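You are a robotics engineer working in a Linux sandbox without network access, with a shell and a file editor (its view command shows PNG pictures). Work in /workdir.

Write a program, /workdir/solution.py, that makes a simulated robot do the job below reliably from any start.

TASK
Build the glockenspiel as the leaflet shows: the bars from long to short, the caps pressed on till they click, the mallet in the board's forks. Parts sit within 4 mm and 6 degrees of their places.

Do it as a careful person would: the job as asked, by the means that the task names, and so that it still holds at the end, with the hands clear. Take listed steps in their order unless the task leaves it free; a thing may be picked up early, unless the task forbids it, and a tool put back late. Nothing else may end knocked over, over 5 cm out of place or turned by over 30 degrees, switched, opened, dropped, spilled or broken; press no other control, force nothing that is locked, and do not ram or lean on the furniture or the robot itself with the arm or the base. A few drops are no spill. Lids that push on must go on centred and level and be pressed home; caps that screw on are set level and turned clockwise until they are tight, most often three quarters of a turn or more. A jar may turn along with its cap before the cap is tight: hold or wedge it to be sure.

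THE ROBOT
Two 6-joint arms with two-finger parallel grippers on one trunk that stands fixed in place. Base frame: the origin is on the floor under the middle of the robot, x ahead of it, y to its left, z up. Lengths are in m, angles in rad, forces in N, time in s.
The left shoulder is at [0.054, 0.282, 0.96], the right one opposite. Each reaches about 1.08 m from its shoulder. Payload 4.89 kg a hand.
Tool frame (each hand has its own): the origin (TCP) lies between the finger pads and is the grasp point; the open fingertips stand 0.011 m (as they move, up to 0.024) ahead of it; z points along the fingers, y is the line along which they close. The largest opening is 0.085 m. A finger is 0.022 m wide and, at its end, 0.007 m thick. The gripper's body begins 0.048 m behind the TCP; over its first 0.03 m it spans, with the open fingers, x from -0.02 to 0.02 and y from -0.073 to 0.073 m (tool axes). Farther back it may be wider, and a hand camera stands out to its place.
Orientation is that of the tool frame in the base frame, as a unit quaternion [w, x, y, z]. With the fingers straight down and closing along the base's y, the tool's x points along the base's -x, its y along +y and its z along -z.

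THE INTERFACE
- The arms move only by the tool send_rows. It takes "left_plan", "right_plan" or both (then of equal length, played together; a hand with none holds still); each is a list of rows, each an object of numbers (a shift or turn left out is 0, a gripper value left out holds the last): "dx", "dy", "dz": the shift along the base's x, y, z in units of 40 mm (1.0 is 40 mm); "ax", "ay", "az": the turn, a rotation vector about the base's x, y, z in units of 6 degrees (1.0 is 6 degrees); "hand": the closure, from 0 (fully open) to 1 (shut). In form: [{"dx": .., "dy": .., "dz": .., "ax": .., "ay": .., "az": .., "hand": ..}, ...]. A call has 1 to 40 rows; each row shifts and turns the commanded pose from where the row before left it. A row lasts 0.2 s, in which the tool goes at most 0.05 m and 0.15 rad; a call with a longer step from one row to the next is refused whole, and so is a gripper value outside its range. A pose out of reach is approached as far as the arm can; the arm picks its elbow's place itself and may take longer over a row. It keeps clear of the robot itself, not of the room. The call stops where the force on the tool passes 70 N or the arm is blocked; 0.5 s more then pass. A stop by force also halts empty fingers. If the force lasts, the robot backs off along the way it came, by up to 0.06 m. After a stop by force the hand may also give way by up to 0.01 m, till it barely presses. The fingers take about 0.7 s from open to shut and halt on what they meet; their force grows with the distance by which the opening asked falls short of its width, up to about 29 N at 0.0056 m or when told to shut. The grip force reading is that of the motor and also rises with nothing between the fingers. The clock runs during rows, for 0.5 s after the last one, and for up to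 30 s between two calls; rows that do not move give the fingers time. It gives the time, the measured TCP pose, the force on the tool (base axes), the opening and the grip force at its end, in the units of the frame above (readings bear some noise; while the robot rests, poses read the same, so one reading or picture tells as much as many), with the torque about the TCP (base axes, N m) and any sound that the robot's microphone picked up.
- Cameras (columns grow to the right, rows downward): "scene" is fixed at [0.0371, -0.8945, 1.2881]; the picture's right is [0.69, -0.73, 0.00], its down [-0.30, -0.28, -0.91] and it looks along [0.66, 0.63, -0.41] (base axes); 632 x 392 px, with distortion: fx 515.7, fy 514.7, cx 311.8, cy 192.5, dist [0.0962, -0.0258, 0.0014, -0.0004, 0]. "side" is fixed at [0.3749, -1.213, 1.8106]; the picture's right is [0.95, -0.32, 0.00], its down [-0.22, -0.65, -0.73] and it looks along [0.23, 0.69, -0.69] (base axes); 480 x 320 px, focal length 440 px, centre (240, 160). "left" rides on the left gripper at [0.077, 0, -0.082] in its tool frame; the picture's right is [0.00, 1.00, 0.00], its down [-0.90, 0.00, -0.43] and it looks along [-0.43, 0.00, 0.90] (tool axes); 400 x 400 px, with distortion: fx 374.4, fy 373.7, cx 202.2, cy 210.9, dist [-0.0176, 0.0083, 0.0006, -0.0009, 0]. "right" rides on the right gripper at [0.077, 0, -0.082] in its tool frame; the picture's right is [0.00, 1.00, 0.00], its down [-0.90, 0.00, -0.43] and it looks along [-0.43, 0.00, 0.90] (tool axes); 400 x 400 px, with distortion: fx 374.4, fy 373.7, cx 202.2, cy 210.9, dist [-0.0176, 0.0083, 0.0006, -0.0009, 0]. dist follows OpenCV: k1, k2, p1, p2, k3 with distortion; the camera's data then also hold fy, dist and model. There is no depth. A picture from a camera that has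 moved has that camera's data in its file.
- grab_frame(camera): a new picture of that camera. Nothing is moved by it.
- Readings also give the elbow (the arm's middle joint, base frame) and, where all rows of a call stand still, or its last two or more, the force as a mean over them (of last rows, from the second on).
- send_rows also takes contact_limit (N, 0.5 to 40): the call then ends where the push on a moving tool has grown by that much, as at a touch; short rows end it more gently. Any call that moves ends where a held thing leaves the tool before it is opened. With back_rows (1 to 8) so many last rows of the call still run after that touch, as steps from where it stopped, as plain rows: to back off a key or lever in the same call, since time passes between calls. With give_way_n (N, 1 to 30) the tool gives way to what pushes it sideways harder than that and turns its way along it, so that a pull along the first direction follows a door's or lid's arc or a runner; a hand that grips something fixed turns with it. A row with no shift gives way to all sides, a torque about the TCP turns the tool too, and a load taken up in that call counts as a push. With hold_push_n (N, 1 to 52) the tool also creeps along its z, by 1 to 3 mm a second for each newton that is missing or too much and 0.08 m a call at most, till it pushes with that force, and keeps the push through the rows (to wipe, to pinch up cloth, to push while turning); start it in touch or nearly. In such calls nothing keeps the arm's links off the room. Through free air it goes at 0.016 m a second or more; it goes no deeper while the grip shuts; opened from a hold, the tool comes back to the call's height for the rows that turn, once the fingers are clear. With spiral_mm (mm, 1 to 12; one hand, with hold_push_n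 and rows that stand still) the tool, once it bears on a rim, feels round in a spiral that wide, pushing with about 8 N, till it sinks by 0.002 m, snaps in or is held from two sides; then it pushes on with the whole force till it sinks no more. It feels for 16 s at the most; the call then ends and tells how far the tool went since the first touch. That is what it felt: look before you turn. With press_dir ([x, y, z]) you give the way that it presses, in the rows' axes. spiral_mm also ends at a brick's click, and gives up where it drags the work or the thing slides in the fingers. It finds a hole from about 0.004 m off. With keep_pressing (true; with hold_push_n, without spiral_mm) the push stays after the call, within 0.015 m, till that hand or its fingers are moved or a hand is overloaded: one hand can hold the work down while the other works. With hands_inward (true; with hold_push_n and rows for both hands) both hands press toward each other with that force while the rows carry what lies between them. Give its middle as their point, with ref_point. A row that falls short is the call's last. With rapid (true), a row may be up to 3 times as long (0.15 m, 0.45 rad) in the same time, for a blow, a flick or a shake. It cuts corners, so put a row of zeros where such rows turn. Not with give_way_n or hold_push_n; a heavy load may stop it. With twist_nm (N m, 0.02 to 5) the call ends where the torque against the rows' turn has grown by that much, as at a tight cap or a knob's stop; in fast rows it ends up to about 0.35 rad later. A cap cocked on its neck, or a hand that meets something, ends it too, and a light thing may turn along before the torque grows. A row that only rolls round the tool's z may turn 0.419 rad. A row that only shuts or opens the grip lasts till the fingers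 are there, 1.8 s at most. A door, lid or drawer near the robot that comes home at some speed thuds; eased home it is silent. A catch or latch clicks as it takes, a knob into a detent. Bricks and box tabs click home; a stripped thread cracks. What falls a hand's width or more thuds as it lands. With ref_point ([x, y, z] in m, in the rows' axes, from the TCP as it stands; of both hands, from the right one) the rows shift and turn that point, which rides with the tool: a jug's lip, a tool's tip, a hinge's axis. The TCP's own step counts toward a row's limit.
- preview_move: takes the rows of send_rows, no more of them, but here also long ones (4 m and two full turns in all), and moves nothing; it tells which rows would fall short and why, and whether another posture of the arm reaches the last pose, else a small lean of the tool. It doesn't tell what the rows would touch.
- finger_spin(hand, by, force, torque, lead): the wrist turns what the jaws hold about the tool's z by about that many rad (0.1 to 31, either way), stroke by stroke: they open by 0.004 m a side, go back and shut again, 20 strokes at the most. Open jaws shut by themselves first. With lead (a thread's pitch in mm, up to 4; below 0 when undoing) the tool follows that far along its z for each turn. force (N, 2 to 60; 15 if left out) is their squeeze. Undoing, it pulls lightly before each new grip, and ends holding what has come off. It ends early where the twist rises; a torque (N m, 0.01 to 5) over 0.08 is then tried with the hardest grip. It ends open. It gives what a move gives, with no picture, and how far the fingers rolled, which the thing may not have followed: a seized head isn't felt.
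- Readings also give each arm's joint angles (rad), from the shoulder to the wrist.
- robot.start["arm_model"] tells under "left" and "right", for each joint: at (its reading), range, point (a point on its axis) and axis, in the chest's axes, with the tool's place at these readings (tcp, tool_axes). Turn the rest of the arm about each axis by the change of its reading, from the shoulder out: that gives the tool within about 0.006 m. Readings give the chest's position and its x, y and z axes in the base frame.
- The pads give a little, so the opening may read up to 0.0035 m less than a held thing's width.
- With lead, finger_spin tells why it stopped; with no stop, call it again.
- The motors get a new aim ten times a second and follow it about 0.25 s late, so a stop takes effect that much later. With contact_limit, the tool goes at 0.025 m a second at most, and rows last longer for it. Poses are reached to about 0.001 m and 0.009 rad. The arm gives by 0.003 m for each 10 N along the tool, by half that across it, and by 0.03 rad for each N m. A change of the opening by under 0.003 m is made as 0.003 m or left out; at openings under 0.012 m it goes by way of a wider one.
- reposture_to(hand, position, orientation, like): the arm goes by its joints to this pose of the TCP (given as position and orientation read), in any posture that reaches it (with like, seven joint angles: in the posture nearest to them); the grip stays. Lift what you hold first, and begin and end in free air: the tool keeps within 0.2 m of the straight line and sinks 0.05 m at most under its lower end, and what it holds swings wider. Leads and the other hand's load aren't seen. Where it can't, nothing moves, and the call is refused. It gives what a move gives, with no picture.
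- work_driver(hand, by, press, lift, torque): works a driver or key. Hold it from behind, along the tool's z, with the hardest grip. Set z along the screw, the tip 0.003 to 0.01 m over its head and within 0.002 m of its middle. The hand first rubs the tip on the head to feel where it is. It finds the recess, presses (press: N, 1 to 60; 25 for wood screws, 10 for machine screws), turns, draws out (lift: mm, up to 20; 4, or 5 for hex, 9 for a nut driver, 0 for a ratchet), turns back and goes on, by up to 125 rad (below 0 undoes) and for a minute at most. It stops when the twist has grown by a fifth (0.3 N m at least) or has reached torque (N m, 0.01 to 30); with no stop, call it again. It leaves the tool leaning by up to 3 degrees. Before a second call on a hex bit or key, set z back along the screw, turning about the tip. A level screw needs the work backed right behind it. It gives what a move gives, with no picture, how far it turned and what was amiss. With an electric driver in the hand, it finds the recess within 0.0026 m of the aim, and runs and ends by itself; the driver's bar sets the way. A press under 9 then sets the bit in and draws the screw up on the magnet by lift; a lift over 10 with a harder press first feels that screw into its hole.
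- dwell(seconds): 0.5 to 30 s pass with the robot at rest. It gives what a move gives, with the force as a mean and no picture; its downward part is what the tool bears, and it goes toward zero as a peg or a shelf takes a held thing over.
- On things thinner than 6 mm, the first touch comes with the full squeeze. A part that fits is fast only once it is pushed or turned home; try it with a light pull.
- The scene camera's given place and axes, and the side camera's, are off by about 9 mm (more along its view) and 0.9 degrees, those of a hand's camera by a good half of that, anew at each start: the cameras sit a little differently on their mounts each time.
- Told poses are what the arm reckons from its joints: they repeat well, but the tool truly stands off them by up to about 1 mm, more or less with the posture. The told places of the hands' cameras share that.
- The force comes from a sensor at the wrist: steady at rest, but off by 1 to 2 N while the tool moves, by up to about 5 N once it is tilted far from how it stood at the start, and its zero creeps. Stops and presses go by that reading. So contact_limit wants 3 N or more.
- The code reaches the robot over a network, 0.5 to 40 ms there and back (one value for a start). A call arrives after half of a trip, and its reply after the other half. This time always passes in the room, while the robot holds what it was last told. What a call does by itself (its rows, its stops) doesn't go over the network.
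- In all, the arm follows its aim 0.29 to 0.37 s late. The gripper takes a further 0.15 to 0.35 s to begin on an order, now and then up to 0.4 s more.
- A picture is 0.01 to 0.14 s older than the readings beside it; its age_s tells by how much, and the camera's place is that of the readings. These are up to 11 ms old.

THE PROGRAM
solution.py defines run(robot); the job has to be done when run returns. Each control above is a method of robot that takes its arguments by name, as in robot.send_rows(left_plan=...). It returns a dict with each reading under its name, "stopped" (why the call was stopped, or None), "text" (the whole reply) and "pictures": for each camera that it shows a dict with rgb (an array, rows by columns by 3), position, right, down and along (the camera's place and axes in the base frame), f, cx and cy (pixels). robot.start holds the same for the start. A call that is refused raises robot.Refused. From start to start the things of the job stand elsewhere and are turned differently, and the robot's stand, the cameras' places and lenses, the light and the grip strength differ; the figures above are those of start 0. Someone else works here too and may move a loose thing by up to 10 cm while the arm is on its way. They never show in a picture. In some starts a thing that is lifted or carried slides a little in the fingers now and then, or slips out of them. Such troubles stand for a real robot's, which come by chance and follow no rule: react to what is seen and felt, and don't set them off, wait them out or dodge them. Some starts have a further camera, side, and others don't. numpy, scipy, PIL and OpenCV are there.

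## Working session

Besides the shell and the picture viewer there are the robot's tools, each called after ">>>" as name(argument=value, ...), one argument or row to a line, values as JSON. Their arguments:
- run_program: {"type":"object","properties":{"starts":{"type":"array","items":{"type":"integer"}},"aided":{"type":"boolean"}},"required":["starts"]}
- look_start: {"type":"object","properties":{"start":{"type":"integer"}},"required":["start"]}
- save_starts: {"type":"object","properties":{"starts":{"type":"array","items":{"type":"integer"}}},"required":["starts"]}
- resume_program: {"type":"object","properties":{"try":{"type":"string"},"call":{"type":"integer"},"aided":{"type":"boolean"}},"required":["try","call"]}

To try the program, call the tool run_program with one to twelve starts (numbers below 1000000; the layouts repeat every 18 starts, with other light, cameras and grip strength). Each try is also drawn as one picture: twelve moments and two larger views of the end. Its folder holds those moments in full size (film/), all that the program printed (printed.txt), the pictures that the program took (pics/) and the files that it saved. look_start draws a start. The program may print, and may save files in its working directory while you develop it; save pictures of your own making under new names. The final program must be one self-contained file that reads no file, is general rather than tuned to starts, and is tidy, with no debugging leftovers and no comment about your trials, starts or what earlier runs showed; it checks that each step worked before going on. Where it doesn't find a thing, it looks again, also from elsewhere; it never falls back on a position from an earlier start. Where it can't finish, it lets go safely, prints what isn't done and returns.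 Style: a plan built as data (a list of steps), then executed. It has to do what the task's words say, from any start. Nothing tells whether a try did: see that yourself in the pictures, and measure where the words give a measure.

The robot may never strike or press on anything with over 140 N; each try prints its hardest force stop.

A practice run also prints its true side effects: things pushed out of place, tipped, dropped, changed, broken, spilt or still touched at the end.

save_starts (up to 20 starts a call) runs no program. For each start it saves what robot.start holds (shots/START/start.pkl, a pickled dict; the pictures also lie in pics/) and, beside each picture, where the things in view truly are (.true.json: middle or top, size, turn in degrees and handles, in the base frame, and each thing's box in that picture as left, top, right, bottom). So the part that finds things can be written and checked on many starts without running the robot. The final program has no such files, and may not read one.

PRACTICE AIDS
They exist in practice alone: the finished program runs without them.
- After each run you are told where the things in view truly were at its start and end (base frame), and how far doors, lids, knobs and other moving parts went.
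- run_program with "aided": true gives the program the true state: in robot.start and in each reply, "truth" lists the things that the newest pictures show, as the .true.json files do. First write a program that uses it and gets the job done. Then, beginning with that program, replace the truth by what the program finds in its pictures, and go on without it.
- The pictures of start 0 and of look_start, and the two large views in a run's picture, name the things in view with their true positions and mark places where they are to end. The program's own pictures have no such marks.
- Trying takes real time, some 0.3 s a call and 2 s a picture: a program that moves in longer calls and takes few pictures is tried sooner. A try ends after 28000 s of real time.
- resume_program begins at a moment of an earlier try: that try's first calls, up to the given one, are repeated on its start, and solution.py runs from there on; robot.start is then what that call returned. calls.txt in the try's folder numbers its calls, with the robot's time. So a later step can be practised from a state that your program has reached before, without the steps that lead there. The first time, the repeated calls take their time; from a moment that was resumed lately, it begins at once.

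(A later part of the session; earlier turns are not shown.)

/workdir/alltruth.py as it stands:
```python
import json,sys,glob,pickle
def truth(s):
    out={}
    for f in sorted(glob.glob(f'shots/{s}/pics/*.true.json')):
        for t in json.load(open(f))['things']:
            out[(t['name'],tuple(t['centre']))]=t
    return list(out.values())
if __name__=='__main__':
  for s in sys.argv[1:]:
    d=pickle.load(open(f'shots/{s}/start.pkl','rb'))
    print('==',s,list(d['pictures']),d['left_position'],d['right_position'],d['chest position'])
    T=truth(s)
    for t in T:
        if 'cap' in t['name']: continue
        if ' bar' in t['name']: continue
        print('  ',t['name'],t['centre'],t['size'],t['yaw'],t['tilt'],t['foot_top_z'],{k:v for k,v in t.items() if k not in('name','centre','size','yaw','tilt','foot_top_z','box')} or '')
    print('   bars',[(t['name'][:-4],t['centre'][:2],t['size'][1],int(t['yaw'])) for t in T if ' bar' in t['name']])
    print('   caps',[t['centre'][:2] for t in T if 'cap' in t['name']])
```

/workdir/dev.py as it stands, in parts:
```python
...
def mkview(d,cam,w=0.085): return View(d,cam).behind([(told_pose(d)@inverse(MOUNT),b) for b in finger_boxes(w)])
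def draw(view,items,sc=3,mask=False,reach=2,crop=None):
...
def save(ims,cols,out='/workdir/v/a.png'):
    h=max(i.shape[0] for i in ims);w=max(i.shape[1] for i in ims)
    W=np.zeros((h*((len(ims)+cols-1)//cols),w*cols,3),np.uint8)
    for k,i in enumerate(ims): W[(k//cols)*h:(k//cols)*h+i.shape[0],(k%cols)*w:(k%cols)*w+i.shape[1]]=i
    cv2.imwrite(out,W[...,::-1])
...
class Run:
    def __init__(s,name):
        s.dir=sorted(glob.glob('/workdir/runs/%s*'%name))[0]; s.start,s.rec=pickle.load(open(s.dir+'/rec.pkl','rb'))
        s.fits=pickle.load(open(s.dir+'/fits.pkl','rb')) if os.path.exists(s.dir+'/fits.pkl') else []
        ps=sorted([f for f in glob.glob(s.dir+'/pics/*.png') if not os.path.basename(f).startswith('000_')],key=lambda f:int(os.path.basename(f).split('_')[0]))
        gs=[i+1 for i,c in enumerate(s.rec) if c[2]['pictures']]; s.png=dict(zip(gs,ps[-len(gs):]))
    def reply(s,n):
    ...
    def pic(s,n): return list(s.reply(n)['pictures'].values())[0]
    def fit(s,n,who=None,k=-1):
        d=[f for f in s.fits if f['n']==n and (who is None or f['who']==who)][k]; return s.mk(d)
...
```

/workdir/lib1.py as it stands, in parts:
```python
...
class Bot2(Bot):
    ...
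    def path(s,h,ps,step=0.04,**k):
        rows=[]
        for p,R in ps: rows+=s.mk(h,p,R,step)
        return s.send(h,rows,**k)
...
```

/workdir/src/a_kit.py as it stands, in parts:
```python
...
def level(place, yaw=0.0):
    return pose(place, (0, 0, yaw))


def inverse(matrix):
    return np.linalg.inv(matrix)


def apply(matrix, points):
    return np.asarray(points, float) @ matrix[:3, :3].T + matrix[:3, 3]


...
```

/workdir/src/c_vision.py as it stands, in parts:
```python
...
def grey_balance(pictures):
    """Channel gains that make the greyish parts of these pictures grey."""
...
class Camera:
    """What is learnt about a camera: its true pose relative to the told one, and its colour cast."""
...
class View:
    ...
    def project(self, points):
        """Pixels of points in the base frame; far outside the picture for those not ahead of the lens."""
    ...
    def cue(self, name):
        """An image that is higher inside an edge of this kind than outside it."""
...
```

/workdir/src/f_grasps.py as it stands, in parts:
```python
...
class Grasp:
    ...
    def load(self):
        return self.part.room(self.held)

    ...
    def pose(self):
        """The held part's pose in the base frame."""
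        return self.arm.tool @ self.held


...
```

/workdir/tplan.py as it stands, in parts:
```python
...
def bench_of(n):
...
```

>>> run_program(
  starts=[27,30,53,6,7,8],
)

```text
start 27: the program ran to its end; ended at 720 s after 501 calls; force stops 0; side effects: none; picture: runs/020_start27/film.png
truly, at the start (base frame, m): glockenspiel board middle [0.877, -0.016, 0.735], turned -175.0 degrees; red felted rail middle [0.861, -0.215, 0.739], turned -8.0 degrees; green felted rail middle [0.773, -0.334, 0.736], turned 172.0 degrees; red bar middle [0.716, 0.308, 0.734], turned -101.0 degrees; orange bar middle [0.948, 0.232, 0.734], turned -110.0 degrees; yellow bar middle [0.695, 0.2, 0.734], turned -101.0 degrees; green bar middle [0.985, 0.336, 0.734], turned -110.0 degrees; teal bar middle [0.929, 0.181, 0.734], turned -110.0 degrees; blue bar middle [0.727, 0.362, 0.734], turned -101.0 degrees; purple bar middle [0.966, 0.284, 0.734], turned -110.0 degrees; pink bar middle [0.705, 0.254, 0.734], turned -101.0 degrees; mallet middle [0.656, -0.082, 0.741], turned -79.0 degrees; pin cap middle [0.773, -0.453, 0.726], turned -102.0 degrees; pin cap middle [0.802, -0.492, 0.726], turned 155.0 degrees; pin cap middle [0.74, -0.477, 0.726], turned -15.0 degrees; pin cap middle [0.946, -0.416, 0.726], turned 98.0 degrees
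truly, at the end (base frame, m): glockenspiel board middle [0.879, -0.015, 0.735], turned -175.0 degrees; red felted rail middle [0.884, -0.07, 0.748], turned 2.0 degrees; green felted rail middle [0.878, 0.005, 0.745], turned -172.0 degrees; red bar middle [0.992, -0.023, 0.753], turned -176.0 degrees; orange bar middle [0.96, -0.025, 0.753], turned -175.0 degrees; yellow bar middle [0.93, -0.028, 0.753], turned -174.0 degrees; green bar middle [0.897, -0.031, 0.753], turned -175.0 degrees; teal bar middle [0.865, -0.034, 0.753], turned -175.0 degrees; blue bar middle [0.834, -0.037, 0.753], turned -175.0 degrees; purple bar middle [0.801, -0.039, 0.753], turned -175.0 degrees; pink bar middle [0.769, -0.042, 0.753], turned -175.0 degrees; mallet middle [0.871, 0.079, 0.746], turned -175.0 degrees; pin cap middle [0.9, -0.07, 0.763], turned -65.0 degrees; pin cap middle [0.804, -0.073, 0.763], turned 174.0 degrees; pin cap middle [0.836, -0.072, 0.763], turned 5.0 degrees; pin cap middle [0.997, -0.067, 0.763], turned 120.0 degrees

start 30: the program ran to its end; ended at 782 s after 521 calls; force stops 0; side effects: none; picture: runs/020_start30/film.png
truly, at the start (base frame, m): glockenspiel board middle [0.809, -0.048, 0.735], turned 95.0 degrees; red felted rail middle [0.753, -0.268, 0.739], turned 2.0 degrees; green felted rail middle [0.738, -0.308, 0.736], turned 2.0 degrees; red bar middle [0.655, 0.279, 0.734], turned -79.0 degrees; orange bar middle [0.846, 0.213, 0.734], turned -84.0 degrees; yellow bar middle [0.676, 0.171, 0.734], turned -79.0 degrees; green bar middle [0.834, 0.322, 0.734], turned -84.0 degrees; teal bar middle [0.852, 0.158, 0.734], turned -84.0 degrees; blue bar middle [0.644, 0.333, 0.734], turned -79.0 degrees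; purple bar middle [0.84, 0.268, 0.734], turned -84.0 degrees; pink bar middle [0.665, 0.225, 0.734], turned -79.0 degrees; mallet middle [0.589, 0.005, 0.741], turned -91.0 degrees; pin cap middle [0.918, -0.404, 0.726], turned 25.0 degrees; pin cap middle [0.767, -0.402, 0.726], turned -8.0 degrees; pin cap middle [0.651, -0.447, 0.726], turned 152.0 degrees; pin cap middle [0.774, -0.364, 0.726], turned -13.0 degrees
truly, at the end (base frame, m): glockenspiel board middle [0.81, -0.048, 0.735], turned 95.0 degrees; red felted rail middle [0.755, -0.053, 0.748], turned 92.0 degrees; green felted rail middle [0.829, -0.047, 0.745], turned 98.0 degrees; red bar middle [0.801, -0.162, 0.753], turned -86.0 degrees; orange bar middle [0.799, -0.13, 0.753], turned -85.0 degrees; yellow bar middle [0.796, -0.099, 0.753], turned -85.0 degrees; green bar middle [0.793, -0.067, 0.753], turned -86.0 degrees; teal bar middle [0.79, -0.034, 0.753], turned -86.0 degrees; blue bar middle [0.788, -0.002, 0.753], turned -85.0 degrees; purple bar middle [0.785, 0.03, 0.753], turned -85.0 degrees; pink bar middle [0.782, 0.062, 0.753], turned -85.0 degrees; mallet middle [0.905, -0.041, 0.746], turned 95.0 degrees; pin cap middle [0.754, -0.005, 0.763], turned 121.0 degrees; pin cap middle [0.756, -0.069, 0.763], turned 84.0 degrees; pin cap middle [0.753, 0.027, 0.763], turned -114.0 degrees; pin cap middle [0.758, -0.133, 0.763], turned 6.0 degrees

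start 53: the program ran to its end; ended at 930 s after 628 calls; force stops 0; side effects: none; picture: runs/020_start53/film.png
truly, at the start (base frame, m): glockenspiel board middle [0.66, 0.467, 0.735], turned -38.0 degrees; red felted rail middle [0.826, 0.32, 0.739], turned 47.0 degrees; green felted rail middle [0.831, 0.216, 0.736], turned 39.0 degrees; red bar middle [0.315, 0.621, 0.734], turned -46.0 degrees; orange bar middle [0.498, 0.72, 0.734], turned -51.0 degrees; yellow bar middle [0.391, 0.542, 0.734], turned -46.0 degrees; green bar middle [0.429, 0.806, 0.734], turned -51.0 degrees; teal bar middle [0.532, 0.677, 0.734], turned -51.0 degrees; blue bar middle [0.277, 0.661, 0.734], turned -46.0 degrees; purple bar middle [0.464, 0.763, 0.734], turned -51.0 degrees; pink bar middle [0.353, 0.582, 0.734], turned -46.0 degrees; mallet middle [0.524, 0.318, 0.741], turned -41.0 degrees; pin cap middle [0.718, 0.177, 0.726], turned -164.0 degrees; pin cap middle [0.676, 0.215, 0.726], turned 158.0 degrees; pin cap middle [0.943, 0.163, 0.726], turned -171.0 degrees; pin cap middle [0.83, 0.015, 0.726], turned 132.0 degrees
truly, at the end (base frame, m): glockenspiel board middle [0.663, 0.466, 0.735], turned -38.0 degrees; red felted rail middle [0.698, 0.51, 0.748], turned -41.0 degrees; green felted rail middle [0.651, 0.451, 0.745], turned -35.0 degrees; red bar middle [0.585, 0.55, 0.753], turned -38.0 degrees; orange bar middle [0.611, 0.53, 0.753], turned -38.0 degrees; yellow bar middle [0.636, 0.51, 0.753], turned -38.0 degrees; green bar middle [0.661, 0.491, 0.753], turned -38.0 degrees; teal bar middle [0.687, 0.471, 0.753], turned -39.0 degrees; blue bar middle [0.712, 0.451, 0.753], turned -39.0 degrees; purple bar middle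 [0.736, 0.432, 0.753], turned -38.0 degrees; pink bar middle [0.763, 0.412, 0.753], turned -39.0 degrees; mallet middle [0.604, 0.392, 0.746], turned -38.0 degrees; pin cap middle [0.637, 0.563, 0.763], turned -172.0 degrees; pin cap middle [0.613, 0.584, 0.763], turned 166.0 degrees; pin cap middle [0.734, 0.479, 0.763], turned 178.0 degrees; pin cap middle [0.782, 0.436, 0.763], turned 124.0 degrees
Trying to fit the green rail: the green rail won't go on.
Trying to fit the purple bar: the purple bar won't go on.

start 6: the program ran to its end; ended at 1625 s after 1066 calls; force stops 0; side effects: none; picture: runs/020_start6/film.png
truly, at the start (base frame, m): glockenspiel board middle [0.79, 0.06, 0.735], turned -92.0 degrees; red felted rail middle [0.727, -0.158, 0.739], turned 0.0 degrees; green felted rail middle [0.872, -0.389, 0.736], turned 166.0 degrees; red bar middle [0.646, 0.395, 0.734], turned -89.0 degrees; orange bar middle [0.825, 0.354, 0.734], turned -88.0 degrees; yellow bar middle [0.649, 0.285, 0.734], turned -89.0 degrees; green bar middle [0.821, 0.464, 0.734], turned -88.0 degrees; teal bar middle [0.827, 0.299, 0.734], turned -88.0 degrees; blue bar middle [0.645, 0.45, 0.734], turned -89.0 degrees; purple bar middle [0.823, 0.409, 0.734], turned -88.0 degrees; pink bar middle [0.648, 0.34, 0.734], turned -89.0 degrees; mallet middle [0.6, 0.061, 0.741], turned -92.0 degrees; pin cap middle [1.002, -0.291, 0.726], turned 132.0 degrees; pin cap middle [0.698, -0.327, 0.726], turned 36.0 degrees; pin cap middle [0.645, -0.238, 0.726], turned 114.0 degrees; pin cap middle [0.935, -0.177, 0.726], turned -14.0 degrees
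truly, at the end (base frame, m): glockenspiel board middle [0.791, 0.061, 0.735], turned -92.0 degrees; red felted rail middle [0.847, 0.059, 0.748], turned -96.0 degrees; green felted rail middle [0.772, 0.063, 0.745], turned -89.0 degrees; red bar middle [0.815, 0.172, 0.753], turned -92.0 degrees; orange bar middle [0.813, 0.141, 0.753], turned -93.0 degrees; yellow bar middle [0.812, 0.109, 0.753], turned -93.0 degrees; green bar middle [0.81, 0.077, 0.753], turned -93.0 degrees; teal bar middle [0.809, 0.045, 0.753], turned -93.0 degrees; blue bar middle [0.808, 0.014, 0.753], turned -93.0 degrees; purple bar middle [0.806, -0.019, 0.753], turned -93.0 degrees; pink bar middle [0.805, -0.051, 0.753], turned -93.0 degrees; mallet middle [0.6, 0.061, 0.741], turned -92.0 degrees; pin cap middle [0.846, 0.043, 0.763], turned -169.0 degrees; pin cap middle [0.843, 0.011, 0.763], turned 110.0 degrees; pin cap middle [0.84, -0.021, 0.763], turned 156.0 degrees; pin cap middle [0.855, 0.139, 0.763], turned 28.0 degrees
Trying to fit the cap 1: the right arm didn't get through (stopped in row 4 (right hand): the held thing left the tool; the commanded pose is now the measured one).
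Trying to fit the cap 1: the cap 1 doesn't sit right.
Trying to fit the cap 8: no hand gets at the cap 8.
Trying to fit the cap 8: the cap 8 doesn't stay where it was seen.
Trying to fit the cap 8: the cap 8 is nowhere to be seen.
Trying to fit the cap 8: the cap 8 doesn't stay where it was seen.
Not done: fit the cap 8; press cap 8 home; fit the mallet; check the instrument

start 7: the program ran to its end; ended at 38 s after 24 calls; force stops 8, the hardest at 112 N; side effects: none; picture: runs/020_start7/film.png
truly, at the start (base frame, m): glockenspiel board middle [0.791, -0.004, 0.735], turned -91.0 degrees; red felted rail middle [0.736, -0.21, 0.739], turned 2.0 degrees; green felted rail middle [0.765, -0.262, 0.736], turned 0.0 degrees; red bar middle [0.678, 0.302, 0.734], turned -87.0 degrees; orange bar middle [0.856, 0.303, 0.734], turned -89.0 degrees; yellow bar middle [0.684, 0.192, 0.734], turned -87.0 degrees; green bar middle [0.853, 0.413, 0.734], turned -89.0 degrees; teal bar middle [0.857, 0.248, 0.734], turned -89.0 degrees; blue bar middle [0.675, 0.357, 0.734], turned -87.0 degrees; purple bar middle [0.854, 0.358, 0.734], turned -89.0 degrees; pink bar middle [0.681, 0.247, 0.734], turned -87.0 degrees; mallet middle [0.594, 0.025, 0.741], turned -95.0 degrees; pin cap middle [0.784, -0.342, 0.726], turned 5.0 degrees; pin cap middle [0.635, -0.348, 0.726], turned -167.0 degrees; pin cap middle [0.878, -0.314, 0.726], turned -30.0 degrees; pin cap middle [0.953, -0.25, 0.726], turned -89.0 degrees
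truly, at the end (base frame, m): glockenspiel board middle [0.791, -0.004, 0.735], turned -91.0 degrees; red felted rail middle [0.736, -0.21, 0.739], turned 2.0 degrees; green felted rail middle [0.765, -0.262, 0.736], turned 0.0 degrees; red bar middle [0.678, 0.302, 0.734], turned -87.0 degrees; orange bar middle [0.856, 0.303, 0.734], turned -89.0 degrees; yellow bar middle [0.684, 0.192, 0.734], turned -87.0 degrees; green bar middle [0.853, 0.413, 0.734], turned -89.0 degrees; teal bar middle [0.857, 0.248, 0.734], turned -89.0 degrees; blue bar middle [0.675, 0.357, 0.734], turned -87.0 degrees; purple bar middle [0.854, 0.358, 0.734], turned -89.0 degrees; pink bar middle [0.681, 0.247, 0.734], turned -87.0 degrees; mallet middle [0.594, 0.025, 0.741], turned -95.0 degrees; pin cap middle [0.784, -0.342, 0.726], turned 5.0 degrees; pin cap middle [0.635, -0.348, 0.726], turned -167.0 degrees; pin cap middle [0.878, -0.314, 0.726], turned -30.0 degrees; pin cap middle [0.953, -0.25, 0.726], turned -89.0 degrees
Trying to find the board: the left arm didn't get through (stopped in row 7 (left hand): the force on the tool passed its limit at 94 N (the readings are from after the stop); the commanded pose is now the measured one).
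Trying to find the board: the left arm didn't get through (stopped in row 3 (left hand): the force on the tool passed its limit at 89 N (the readings are from after the stop); the commanded pose is now the measured one).
Trying to find the board: the left arm didn't get through (stopped in row 3 (left hand): the force on the tool passed its limit at 98 N (the readings are from after the stop); the commanded pose is now the measured one).
Trying to find the board: the left arm didn't get through (stopped in row 3 (left hand): the force on the tool passed its limit at 88 N (the readings are from after the stop); the commanded pose is now the measured one).
Not done: find the board; calibrate the left camera; calibrate the right camera; find the leaflet; find the parts; fit the red rail; fit the green rail; fit the red bar; fit the orange bar; fit the yellow bar; fit the green bar; fit the teal bar; fit the blue bar; fit the purple bar; fit the pink bar; fit the cap 1; press cap 1 home; fit the cap 2; press cap 2 home; fit the cap 3; press cap 3 home; fit the cap 4; press cap 4 home; fit the cap 5; press cap 5 home; fit the cap 6; press cap 6 home; fit the cap 7; press cap 7 home; fit the cap 8; press cap 8 home; fit the mallet; check the instrument
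Trying to clear the hands: the left arm didn't get through (stopped in row 3 (left hand): the force on the tool passed its limit at 81 N (the readings are from after the stop); the commanded pose is now the measured one).
Trying to clear the hands: the left arm didn't get through (stopped in row 3 (left hand): the force on the tool passed its limit at 85 N (the readings are from after the stop); the commanded pose is now the measured one).
Trying to clear the hands: the left arm didn't get through (stopped in row 3 (left hand): the force on the tool passed its limit at 86 N (the readings are from after the stop); the commanded pose is now the measured one).
Trying to clear the hands: the left arm didn't get through (stopped in row 3 (left hand): the force on the tool passed its limit at 112 N (the readings are from after the stop); the commanded pose is now the measured one).

start 8: the program ran to its end; ended at 797 s after 565 calls; force stops 0; side effects: none; picture: runs/020_start8/film.png
truly, at the start (base frame, m): glockenspiel board middle [0.837, 0.064, 0.735], turned -88.0 degrees; red felted rail middle [0.796, -0.376, 0.739], turned -1.0 degrees; green felted rail middle [0.821, -0.261, 0.736], turned -4.0 degrees; red bar middle [0.706, 0.38, 0.734], turned -89.0 degrees; orange bar middle [0.918, 0.352, 0.734], turned -91.0 degrees; yellow bar middle [0.709, 0.271, 0.734], turned -89.0 degrees; green bar middle [0.92, 0.462, 0.734], turned -91.0 degrees; teal bar middle [0.916, 0.297, 0.734], turned -91.0 degrees; blue bar middle [0.705, 0.435, 0.734], turned -89.0 degrees; purple bar middle [0.919, 0.407, 0.734], turned -91.0 degrees; pink bar middle [0.708, 0.326, 0.734], turned -89.0 degrees; mallet middle [0.648, 0.04, 0.741],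 turned -84.0 degrees; pin cap middle [0.874, -0.174, 0.726], turned -97.0 degrees; pin cap middle [0.713, -0.17, 0.726], turned -50.0 degrees; pin cap middle [0.758, -0.171, 0.726], turned 31.0 degrees; pin cap middle [0.703, -0.135, 0.726], turned 85.0 degrees
truly, at the end (base frame, m): glockenspiel board middle [0.838, 0.065, 0.735], turned -88.0 degrees; red felted rail middle [0.893, 0.067, 0.748], turned 88.0 degrees; green felted rail middle [0.818, 0.065, 0.745], turned 95.0 degrees; red bar middle [0.853, 0.178, 0.753], turned -88.0 degrees; orange bar middle [0.854, 0.147, 0.753], turned -88.0 degrees; yellow bar middle [0.855, 0.115, 0.753], turned -88.0 degrees; green bar middle [0.856, 0.082, 0.753], turned -88.0 degrees; teal bar middle [0.856, 0.051, 0.753], turned -88.0 degrees; blue bar middle [0.857, 0.019, 0.753], turned -88.0 degrees; purple bar middle [0.858, -0.013, 0.753], turned -88.0 degrees; pink bar middle [0.859, -0.046, 0.753], turned -88.0 degrees; mallet middle [0.743, 0.063, 0.746], turned -88.0 degrees; pin cap middle [0.896, 0.147, 0.763], turned -93.0 degrees; pin cap middle [0.893, 0.051, 0.763], turned -77.0 degrees; pin cap middle [0.894, 0.083, 0.763], turned 21.0 degrees; pin cap middle [0.895, 0.115, 0.763], turned 42.0 degrees
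Trying to fit the pink bar: the pink bar isn't in the hand.
Trying to fit the cap 1: the fingers didn't shut on the cap 1.
```

```bash
cd /workdir; head -20 runs/020_start7/log.txt | cut -c1-200; python3 -c "
import pickle
st,rec=pickle.load(open('runs/020_start7/rec.pkl','rb'))
for k in st:
    if k.startswith(('left','right')): print(k,st[k])
"; python3 dig.py 020_start27 020_start30 020_start53 020_start6 020_start8
```

```text
STEP find the board after #0
   #1 travel l n9  t2 [ 438.3  452.8 1129.9] F [0.2, -0.6, -0.3] w85.1   
   #2 travel r n9  t5 [ 438.4 -452.6 1130.6] F [0.3, -0.1, 0.2] w85.1   
  fit board_guesses  [3] (282.0 603.0 719.8|y91.1 t0.1) d (-0.58 5.41 -0.24|-0.04 0.07 3.12) sup 0.13 n154
  fit board_guesses  [3] (795.7 -21.1 716.2|y90.7 t1.3) d (3.67 -4.21 -3.81|-0.37 -1.29 2.66) sup 0.92 n486
  fit board_guesses  [3] (286.6 373.4 718.9|y91.0 t0.1) d (-3.72 16.45 -1.06|-0.01 0.11 7.01) sup 0.18 n157
  fit board_guesses  [3] (290.9 160.1 721.6|y90.5 t0.0) d (7.58 30.32 1.58|-0.03 -0.04 10.49) sup 0.24 n157
  fit board_guesses  [3] (327.9 -132.3 720.2|y79.3 t1.2) d (17.90 12.17 0.17|-0.42 1.11 3.35) sup 0.04 n11
   #4 travel r n15  t9 [ 721.8  -60.9 1058. ] F [0.0, -0.9, 0.6] w85.1   
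  fit find_board  [5] (719.5 -26.1 734.4|y119.7 t0.5) d (-9.72 -8.39 14.40|0.47 0.13 3.70) sup 0.08 n37
  fit find_board  [5] (1052.6 57.5 707.7|y111.8 t0.2) d (-5.41 0.89 -12.27|-0.02 0.20 3.82) sup 0.07 n33
  fit find_board  [5] (903.3 -123.8 721.8|y14.2 t0.2) d (-9.98 -4.17 1.76|0.08 -0.15 -1.83) sup 0.07 n24
   #6 travel r n5  t11 [ 724.7   40.4 1060. ] F [-0.5, -0.8, 0.6] w85.1   
  fit find_board  [7] (776.2 -10.2 707.1|y123.6 t0.1) d (3.47 -3.74 -12.85|0.07 -0.08 -0.45) sup 0.04 n19
  fit find_board  [7] (1067.6 222.5 706.8|y107.3 t0.5) d (7.89 -19.93 -13.19|0.42 -0.35 -0.73) sup 0.08 n33
   #8 travel r n17  t16 [ 438.1 -451.8 1130.5] F [0.1, 0.1, 0.4] w85.1   
   #9 travel l n7  t18 [ 631.9  364.3 1060.2] F [-0.5, 0.4, 0.6] w85.1   
  fit find_board  [10] (785.0 248.9 711.1|y60.1 t0.3) d (3.47 -2.95 -8.89|-0.21 -0.18 0.06) sup 0.11 n49
   #11 travel l n7  t20 [ 438.5  452.5 1129.5] F [0.5, 0.0, 0.0] w85.1   
   #12 travel r n11  t23 [ 697.6 -213.4 1059.4] F [-0.4, -0.3, 0.4] w85.1   
left_position [0.6079, 0.3172, 0.9618]
left_orientation [0.0, 0.0, 1.0, 0.0]
left_contact_force [0.0, 0.0, 0.0]
left_ft_torque [0.0, 0.0, 0.0]
left_width 0.0851
left_gripper_force 0.0
left_joint angles [-0.058, 0.209, 0.0, 1.815, 2.025, 1.571, -0.058]
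left_elbow [0.149, 0.4179, 1.376]
right_position [0.5269, -0.1904, 1.0262]
right_orientation [0.0, 0.0, 1.0, 0.0]
right_contact_force [0.0, 0.0, 0.0]
right_ft_torque [0.0, 0.0, 0.0]
right_width 0.0851
right_gripper_force 0.0
right_joint angles [0.195, 0.066, 0.0, 1.805, 1.869, 1.571, 0.195]
right_elbow [0.0862, -0.408, 1.3839]
== 020_start27 real 741 cpu 97 snaps 8 spirals 1 relower {'red rail': 3} minsup {'rack': 0.61, 'firm': 0.95, 'ated': 0.78} seat [1.4 1.5 1.1 1.4 0.4 1.3]
   179 held orange bar [1.3, -2.0, -0.1, -0.1, 0.1, -0.3] 0.88
   200 held orange bar [-0.3, -0.5, 0.3, -0.5, 0.1, 0.0] 0.75
   259 held blue bar [0.7, -2.0, -0.2, -0.1, 0.0, -0.2] 0.98
   278 held purple bar [0.4, -1.9, -0.2, -0.2, 0.2, -0.5] 1.00
   294 held pink bar [0.7, -2.0, -0.0, -0.3, -0.0, -0.2] 0.98
   360 held cap 3 [-1.3, 0.1, -0.0, -0.0, -0.1, -0.0] 0.34
   385 held cap 4 [-0.1, 0.2, 0.0, -0.0, -0.0, -0.0] 0.49
== 020_start30 real 792 cpu 111 snaps 8 spirals 1 relower {} minsup {'rack': 0.74, 'firm': 0.12, 'ated': 0.8} seat [1.4 1.4 1.7 2.1 1.  0.9]
   101 held red bar [-0.2, -2.2, 0.1, 0.2, -0.1, 0.4] 1.00
   120 held orange bar [0.2, -1.9, -0.2, 0.2, 0.0, 0.6] 0.99
   146 held yellow bar [0.3, -1.9, 0.1, -0.2, 0.0, -0.1] 0.96
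   179 held green bar [1.0, -2.6, -0.0, 0.5, -0.0, 0.2] 1.00
   205 held teal bar [0.6, -3.0, -0.0, 0.6, -0.1, 0.4] 0.99
   225 held blue bar [0.9, -2.6, -0.1, 0.2, -0.0, 0.6] 0.99
   244 held purple bar [0.7, -2.9, -0.3, 0.3, -0.0, -0.0] 0.99
   274 held pink bar [0.7, -2.7, -0.1, 0.2, 0.1, 0.8] 0.90
   354 held cap 4 [-5.4, 0.4, -0.1, -0.1, -0.3, 0.0] 0.46
   400 held cap 6 [1.1, -0.1, 0.0, 0.0, 0.0, 0.0] 0.46
   442 held cap 8 [-0.8, -0.3, -0.0, 0.1, -0.1, -0.0] 0.42
   445 held cap 8 [3.5, -0.8, 0.0, 0.1, -0.0, 0.0] 1.00
   501 held mallet [-2.1, -0.5, 0.0, 0.0, 0.0, -0.4] 1.00
== 020_start53 real 948 cpu 157 snaps 8 spirals 0 relower {'green rail': 6, 'purple bar': 5} minsup {'rack': 0.66, 'firm': 0.86, 'ated': 0.62} seat [1.3 1.3 1.7 1.4 0.5 0.8]
   #120 the green rail won't go on
   #338 the purple bar won't go on
   68 held red rail [-3.4, 0.6, 1.3, -0.2, 1.2, -0.1] 1.00
   94 held green rail [-2.4, 0.4, 0.4, -0.1, 0.6, -0.0] 1.00
   161 held green rail [-2.1, 0.4, 0.6, -0.0, 0.3, 0.0] 1.00
   233 held yellow bar [1.0, -0.0, -2.0, -0.1, -0.4, 0.0] 0.95
   317 held purple bar [1.8, -0.2, 0.0, 0.3, 0.7, -0.0] 0.88
   380 held purple bar [2.6, 0.1, -0.6, 0.1, 0.4, 0.0] 0.85
   447 held cap 2 [-6.6, 0.2, -0.1, -0.0, -0.3, -0.0] 0.59
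   474 held cap 3 [2.2, 0.2, 0.0, -0.0, -0.0, -0.0] 1.00
   607 held mallet [0.3, -0.0, 0.2, -0.0, -0.6, -0.0] 0.25
   610 held mallet [-0.6, 0.0, -0.4, 0.0, 1.4, 0.0] 0.25
   615 held mallet [-0.0, 0.0, -0.0, 0.0, 0.0, 0.0] 0.25
   617 held mallet [0.3, -0.0, 0.2, -0.0, -0.7, -0.0] 0.25
== 020_start6 real 1413 cpu 175 snaps 7 spirals 6 relower {'cap 1': 2} minsup {'rack': 0.73, 'firm': 0.14, 'ated': 0.36} seat [4.8 6.2 2.  0.7 0.4 1. ]
   #270 the right arm didn't get through (stopped in row 4 (right hand): the held thing left the tool; the commanded pose is now the measured one)
   #318 the cap 1 doesn't sit right
   #622 no hand gets at the cap 8
   #779 the cap 8 doesn't stay where it was seen
   #879 the cap 8 is nowhere to be seen
   #1064 the cap 8 doesn't stay where it was seen
   163 held green bar [0.6, 1.9, -0.4, -0.6, -0.1, 0.0] 0.99
   361 held cap 1 [-3.2, -0.7, -0.1, 0.2, -0.3, -0.0] 0.64
   365 held cap 1 [-0.6, 0.0, 0.0, -0.0, 0.0, -0.0] 0.45
== 020_start8 real 839 cpu 111 snaps 8 spirals 1 relower {'purple bar': 2, 'pink bar': 3} minsup {'rack': 0.68, 'firm': 0.94, 'ated': 0.75} seat [1.3 1.2 1.8 0.8 1.  0.5]
   #268 the pink bar isn't in the hand
   #341 the fingers didn't shut on the cap 1
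   241 held purple bar [2.1, 0.3, -0.5, 0.5, 0.4, 0.0] 0.85
   250 held purple bar [-0.4, -0.1, -0.1, -0.1, -3.7, 0.2] 0.89
   300 held pink bar [-0.1, -2.1, 0.5, -0.1, -0.1, -0.1] 0.97
   309 held pink bar [2.2, -0.4, -1.0, 0.5, 0.5, 0.1] 0.81
   321 held pink bar [-0.4, 0.0, 0.5, 0.0, -2.3, 0.1] 0.86
   396 held cap 2 [0.6, -0.3, -0.0, 0.1, 0.1, 0.0] 0.34
   461 held cap 5 [0.2, 0.0, 0.0, -0.0, 0.0, 0.0] 0.46
```

View /workdir/runs/020_start7/film.png

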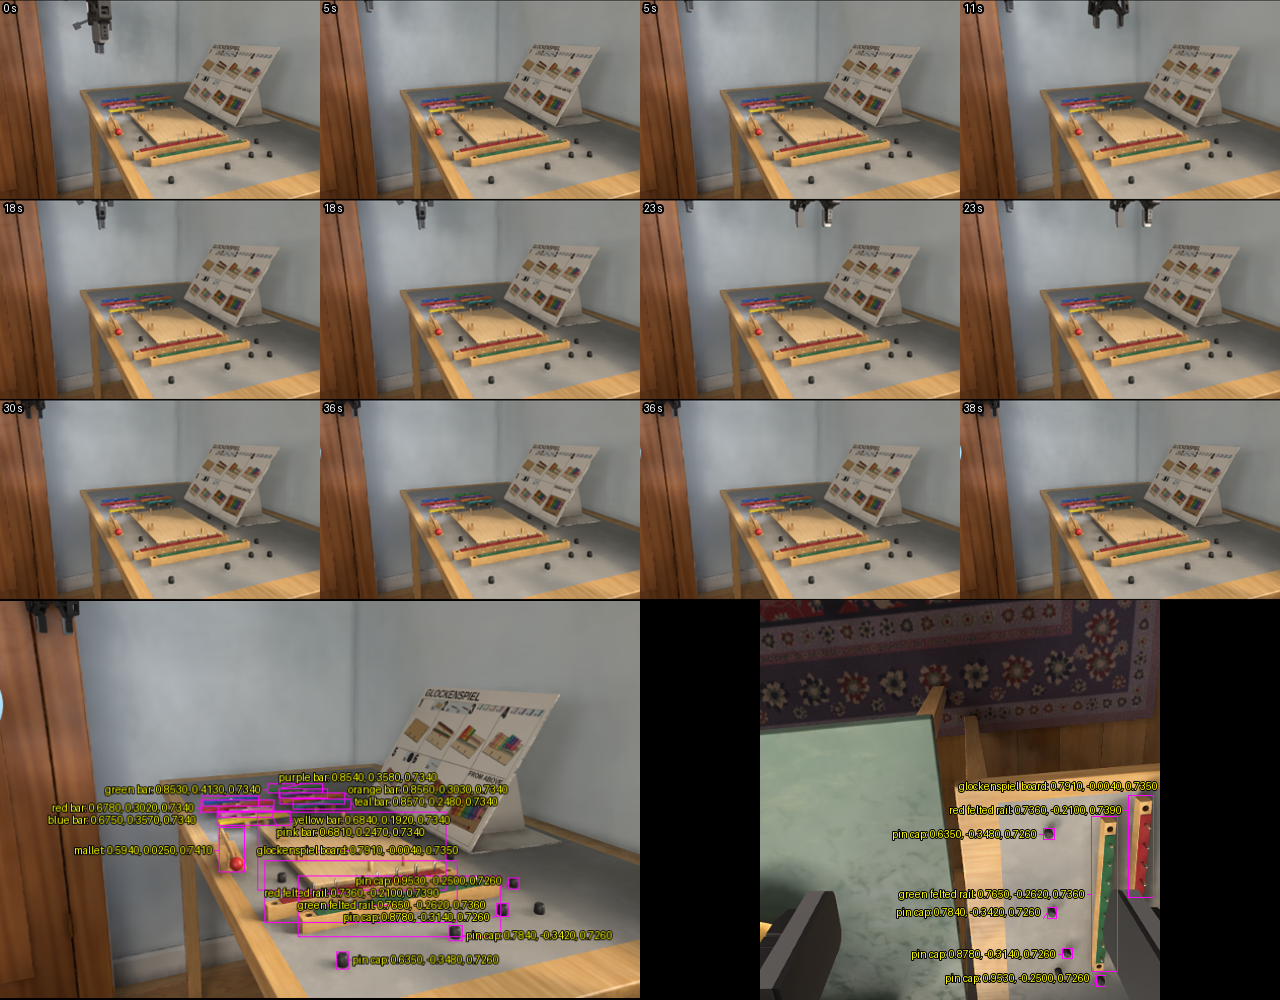

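```bash
cd /workdir; sed -n 20,40p runs/020_start7/log.txt | cut -c1-150; cat > /tmp/t3.py <<'E'
import sys; sys.path.insert(0,'/workdir')
from dev import *
R=Run('020_start7'); v=mkview(R.pic(5),Camera())
print(grey_balance([v.picture]), grey_balance([R.pic(3)]))
ims=[v.picture['rgb'],np.uint8(np.repeat(v.cue('wood')[...,None],3,2)*255)]
v2=mkview(R.pic(5),Camera(gains=grey_balance([v.picture]))); ims.append(np.uint8(np.repeat(v2.cue('wood')[...,None],3,2)*255))
print([c[200,200] for c in v.hsv],[c[200,200] for c in v2.hsv])
ims.append(cv2.resize(R.start['pictures']['left']['rgb'],(400,400)))
save(ims,4)
E
python3 /tmp/t3.py
```

```text
   #12 travel r n11  t23 [ 697.6 -213.4 1059.4] F [-0.4, -0.3, 0.4] w85.1   
  fit find_board  [13] (709.0 -98.9 691.5|y2.5 t0.1) d (1.89 -22.68 -28.46|0.05 0.09 -1.52) sup 0.41 n154
  fit find_board  [13] (788.3 -305.4 701.4|y2.5 t0.2) d (-3.56 23.32 -18.64|-0.09 0.21 -1.51) sup 0.30 n154
  fit find_board  [13] (955.4 -34.1 717.7|y3.9 t0.3) d (6.35 0.65 -2.29|-0.22 0.23 -12.06) sup 0.10 n36
   #14 travel r n11  t26 [ 438.6 -453.8 1130.8] F [-0.1, 0.1, 0.2] w85.1   
   #15 travel l n5  t28 [ 470.6  553.8 1060.5] F [-0.4, 0.3, 0.1] w85.1   
  fit find_board  [16] (465.4 495.5 722.0|y90.2 t0.3) d (0.32 -1.42 1.98|0.21 0.24 -1.76) sup 0.70 n228
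   #17 travel l n7  t30 [ 370.5  639.5 1111.8] F [-0.8, -0.9, 0.6] w73.8 the force on the tool passed i {'stops so far': '1, the hardest at 94 N'} 
TROUBLE #17 the left arm didn't get through (stopped in row 7 (left hand): the force on the tool passed its limit at 94 N (the readings are from after
   #18 travel l n3  t31 [ 362.9  640.6 1114. ] F [-1.3, -7.9, 2.9] w77.3 the force on the tool passed i {'stops so far': '2, the hardest at 94 N'} 
TROUBLE #18 the left arm didn't get through (stopped in row 3 (left hand): the force on the tool passed its limit at 89 N (the readings are from after
   #19 travel l n3  t32 [ 357.5  643.8 1117.1] F [-0.1, -0.3, 0.9] w73.1 the force on the tool passed i {'stops so far': '3, the hardest at 98 N'} 
TROUBLE #19 the left arm didn't get through (stopped in row 3 (left hand): the force on the tool passed its limit at 98 N (the readings are from after
   #20 travel l n3  t34 [ 351.1  647.2 1118.9] F [-0.6, -4.2, 1.4] w65.5 the force on the tool passed i {'stops so far': '4, the hardest at 98 N'} 
TROUBLE #20 the left arm didn't get through (stopped in row 3 (left hand): the force on the tool passed its limit at 88 N (the readings are from after
STEP clear the hands after #20
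   #21 travel l n3  t35 [ 348.8  646.  1119. ] F [-0.7, -5.2, 2.7] w72.4 the force on the tool passed i {'stops so far': '5, the hardest at 98 N'} 
TROUBLE #21 the left arm didn't get through (stopped in row 3 (left hand): the force on the tool passed its limit at 81 N (the readings are from after
   #22 travel l n3  t36 [ 347.   646.8 1120.5] F [-1.1, -4.6, 2.3] w71.7 the force on the tool passed i {'stops so far': '6, the hardest at 98 N'} 
TROUBLE #22 the left arm didn't get through (stopped in row 3 (left hand): the force on the tool passed its limit at 85 N (the readings are from after
   #23 travel l n3  t37 [ 343.4  648.9 1122.7] F [-1.0, -1.9, 0.7] w69.6 the force on the tool passed i {'stops so far': '7, the hardest at 98 N'} 
[0.8638497 1.0096154 1.1732026] [0.9603729 0.9877451 1.0575235]
[np.float32(30.176859), np.float32(0.51743686), np.float32(0.80949956)] [np.float32(37.0443), np.float32(0.34462658), np.float32(0.69928604)]
```

View /workdir/v/a.png

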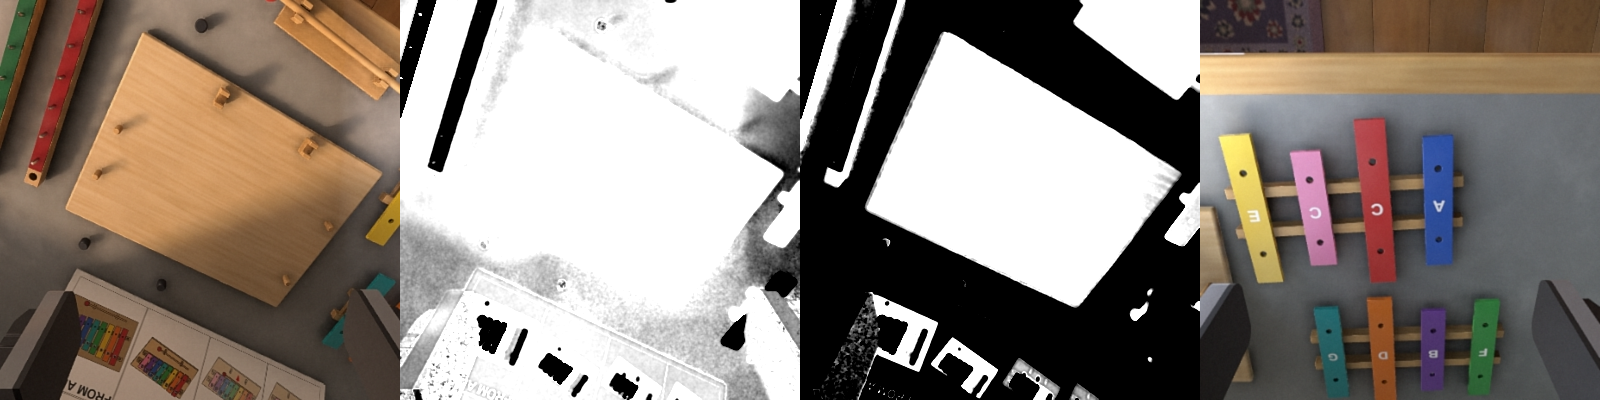

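```bash
cd /workdir; grep -h "fit find_board" runs/01[68]*/log.txt runs/020*/log.txt | awk '{print $(NF-1),$NF}' | sort | tr '\n' ' '; echo; python3 - <<'E'
from tplan import *
for n in range(18):
    b=bench_of(n); st=b.robot.start; m=np.mean([st['left_position'],st['right_position']],0); c=b.board.pose[:3,3]
    fr=level((*c[:2],.72),np.arctan2(c[1],c[0])); P=apply(inverse(fr),[p.pose[:3,3] for p in b.parts if p.pose is not None])
    print(n,'hands %.0f board %.0f'%(np.degrees(np.arctan2(m[1],m[0])),np.degrees(np.arctan2(c[1],c[0]))),np.round(st['left_position'][:2],2),np.round(st['right_position'][:2],2),'ahead %.2f %.2f aside %.2f %.2f'%(P[:,0].min(),P[:,0].max(),P[:,1].min(),P[:,1].max()))
E
awk '/STEP fit the purple bar/,/STEP fit the pink/' runs/020_start53/log.txt | grep -v "candidates\|look_at\|travel" | cut -c1-170 | head -40
```

```text
0.04 n19 0.07 n24 0.07 n33 0.08 n33 0.08 n37 0.10 n36 0.11 n49 0.30 n154 0.41 n154 0.70 n228 0.78 n390 0.85 n453 0.94 n407 0.94 n478 0.95 n500 0.96 n499 0.98 n510 0.98 n510 0.98 n513 0.99 n518 1.00 n511 1.00 n522 1.00 n522 1.00 n522 1.00 n522 
0 hands -3 board -6 [0.68 0.26] [ 0.51 -0.33] ahead -0.17 0.12 aside -0.47 0.42
1 hands 14 board 1 [0.67 0.44] [ 0.62 -0.13] ahead -0.18 0.15 aside -0.39 0.42
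2 hands -5 board -6 [0.63 0.2 ] [ 0.62 -0.3 ] ahead -0.20 0.10 aside -0.40 0.40
3 hands 0 board 1 [0.56 0.29] [ 0.65 -0.28] ahead -0.25 0.07 aside -0.37 0.42
4 hands -25 board -6 [0.52 0.21] [ 0.38 -0.64] ahead -0.18 0.14 aside -0.34 0.40
5 hands 1 board -7 [0.71 0.31] [ 0.55 -0.29] ahead -0.19 0.18 aside -0.39 0.41
6 hands 12 board 4 [0.65 0.42] [ 0.59 -0.14] ahead -0.19 0.18 aside -0.45 0.40
7 hands 6 board -0 [0.61 0.32] [ 0.53 -0.19] ahead -0.20 0.16 aside -0.34 0.42
8 hands 6 board 4 [0.52 0.31] [ 0.64 -0.18] ahead -0.19 0.11 aside -0.44 0.39
9 hands -2 board -1 [0.63 0.29] [ 0.65 -0.34] ahead -0.22 0.10 aside -0.48 0.38
10 hands -2 board -8 [0.72 0.23] [ 0.57 -0.29] ahead -0.20 0.14 aside -0.29 0.42
11 hands -7 board 1 [0.57 0.17] [ 0.55 -0.3 ] ahead -0.19 0.07 aside -0.42 0.38
12 hands -6 board -3 [0.59 0.24] [ 0.6  -0.37] ahead -0.22 0.13 aside -0.41 0.37
13 hands 7 board 5 [0.7  0.38] [ 0.57 -0.22] ahead -0.18 0.16 aside -0.40 0.37
14 hands -7 board -3 [0.61 0.22] [ 0.66 -0.38] ahead -0.18 0.22 aside -0.42 0.42
15 hands 0 board -6 [0.62 0.26] [ 0.59 -0.26] ahead -0.22 0.02 aside -0.39 0.42
16 hands 1 board -6 [0.62 0.24] [ 0.55 -0.22] ahead -0.17 0.23 aside -0.36 0.45
17 hands 56 board 35 [0.21 0.91] [0.47 0.08] ahead -0.20 0.06 aside -0.47 0.41
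STEP fit the purple bar after #308
plan purple bar (464.0 762.9 731.1|y38.5 t0.0) left lean 15 cant -0 x -3 open 41 turns 0 0 0.0s
  fit confirm purple bar [310] (465.4 763.2 730.3|y38.7 t0.0) d (1.32 -0.69 0.13|0.00 -0.00 0.21) sup 0.97 n158
   #311 pick l n1  t484 [463.8 761.4 784.2] F [0.4, 0.4, 0.7] w41.0   
   #312 pick l n1 {'contact_limit': 5.0} t486 [463.7 761.5 755.2] F [0.3, 0.3, 0.5] w41.0   
   #313 pick l n1  t487 [463.8 761.5 755.2] F [0.2, 0.1, 0.7] w25.0   
  fit see_held purple bar [314] (466.1 762.7 730.9|y38.7 t0.1) d (0.26 -0.81 0.55|0.11 -0.04 0.04) sup 0.99 n131
  fit see_held purple bar [314] (466.2 762.8 730.9|y38.7 t0.1) d (0.27 -0.81 0.54|0.14 -0.04 0.04) sup 1.00 n132
  fit see_held purple bar [317] (736.1 430.6 799.8|y52.5 t0.3) d (-0.24 -0.19 0.51|0.21 0.13 -0.04) sup 0.82 n107
  fit see_held purple bar [317] (737.3 432.3 799.3|y52.5 t0.6) d (1.83 -0.15 0.03|0.28 0.71 -0.01) sup 0.88 n113
  track 9 [317] (662.1 465.0 719.1|y-37.7 t0.1) d (0.13 -0.33 0.90|0.03 -0.08 -0.01) sup 0.90
   #318 settle l n2  t495 [733.3 427.4 797.1] F [0.5, 0.2, 0.3] w25.0   
   #319 settle l n4  t496 [733.2 427.4 796.7] F [0.2, 0.0, 0.1] w25.0   
   #320 settle l n4  t498 [732.  427.6 796.1] F [0.5, 0.3, 0.3] w25.0   
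   #321 settle l n4  t499 [732.5 427.7 796.1] F [0.3, 0.1, 0.4] w25.0   
  fit see_held purple bar [322] (736.3 430.9 771.6|y52.4 t0.4) d (0.06 -0.21 -0.24|-0.31 -0.14 0.07) sup 0.88 n113
  fit see_held purple bar [322] (736.3 430.9 771.6|y52.4 t0.4) d (0.06 -0.21 -0.25|-0.30 -0.13 0.07) sup 0.88 n113
  track 9 [317, 322] (662.2 465.1 719.0|y-37.7 t0.1) d (0.05 0.13 0.83|-0.01 -0.09 -0.04) sup 0.88
   #323 lower l n1 {'contact_limit': 5.0} t501 [733.  427.8 789.1] F [0.5, 0.4, 1.1] w25.0 the force on the tool changed   
  fit see_held purple bar [324] (736.6 431.3 764.8|y52.5 t0.9) d (0.19 0.33 0.17|-0.27 -0.38 -0.04) sup 0.86 n115
  fit see_held purple bar [324] (736.7 431.4 764.8|y52.5 t0.9) d (0.23 0.33 0.15|-0.26 -0.39 -0.03) sup 0.86 n115
  fit see_held purple bar [327] (736.5 430.2 800.7|y52.2 t0.6) d (-0.49 0.10 -0.23|0.51 0.16 -0.09) sup 0.86 n113
  fit see_held purple bar [327] (736.5 430.2 800.7|y52.2 t0.6) d (-0.47 0.10 -0.25|0.51 0.15 -0.09) sup 0.86 n113
  track 9 [327] (661.8 465.8 718.9|y-37.9 t0.1) d (-0.76 0.26 0.71|0.05 -0.07 -0.23) sup 0.91
   #328 settle l n2  t505 [733.2 427.6 796.7] F [0.2, 0.3, 0.2] w25.0   
  fit see_held purple bar [329] (736.8 430.9 771.8|y52.2 t0.4) d (0.29 -0.34 -0.29|-0.20 -0.17 0.10) sup 0.88 n114
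  fit see_held purple bar [329] (736.8 430.9 771.8|y52.2 t0.4) d (0.30 -0.34 -0.28|-0.18 -0.19 0.10) sup 0.88 n114
  track 9 [327, 329] (661.9 466.0 718.7|y-38.0 t0.1) d (-0.12 0.24 0.52|0.06 -0.09 -0.10) sup 0.87
   #330 lower l n1 {'contact_limit': 5.0} t507 [733.2 427.5 788.7] F [0.5, 0.1, 1.0] w25.0 the force on the tool changed   
  fit see_held purple bar [331] (736.6 430.9 764.3|y52.2 t1.2) d (0.06 0.23 0.45|-0.03 -0.76 -0.02) sup 0.89 n118
  fit see_held purple bar [331] (736.6 430.9 764.3|y52.2 t1.2) d (0.06 0.23 0.44|-0.03 -0.76 -0.02) sup 0.90 n119
  fit see_held purple bar [334] (736.6 430.8 799.6|y52.6 t0.2) d (-0.39 -0.03 0.13|0.03 0.07 0.02) sup 0.86 n112
  fit see_held purple bar [334] (736.6 430.8 799.6|y52.6 t0.2) d (-0.36 -0.02 0.10|0.07 0.06 0.02) sup 0.87 n113
  track 9 [334] (662.0 465.7 719.0|y-37.9 t0.1) d (0.29 -0.17 0.78|0.04 -0.08 0.16) sup 0.89
   #335 settle l n2  t511 [733.6 428.3 796.8] F [0.6, 0.4, 0.2] w25.0   
  fit see_held purple bar [336] (736.6 431.4 772.0|y52.1 t0.3) d (0.36 0.26 -0.40|-0.21 -0.18 -0.14) sup 0.90 n121
  fit see_held purple bar [336] (736.6 431.4 772.0|y52.1 t0.3) d (0.37 0.26 -0.41|-0.23 -0.19 -0.14) sup 0.89 n120
  track 9 [334, 336] (662.2 465.5 719.0|y-37.8 t0.1) d (0.29 -0.03 0.76|0.02 -0.11 0.06) sup 0.90
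   #337 lower l n1 {'contact_limit': 5.0} t513 [733.7 428.8 788.9] F [0.6, 0.3, -0.5] w25.0 the force on the tool changed   
  fit see_held purple bar [338] (736.7 431.7 764.4|y52.1 t0.5) d (-0.11 -0.14 0.28|-0.02 -0.37 -0.02) sup 0.88 n118
```

```bash
cd /workdir; cat > /tmp/t3.py <<'E'
import sys; sys.path.insert(0,'/workdir')
from dev import *
R=Run('020_start53'); ims=[]
for n,k in ((317,0),(317,1),(322,0),(324,0)):
    f=R.fit(n,'see_held',k); v=f.views[0]; c=v.project(f.pose[:3,3])
    ims.append(draw(v,[(f.outline,f.pose)],sc=2.4,crop=(110,20,300,400)))
save(ims,4)
E
python3 /tmp/t3.py
```

```text
(no output)
```

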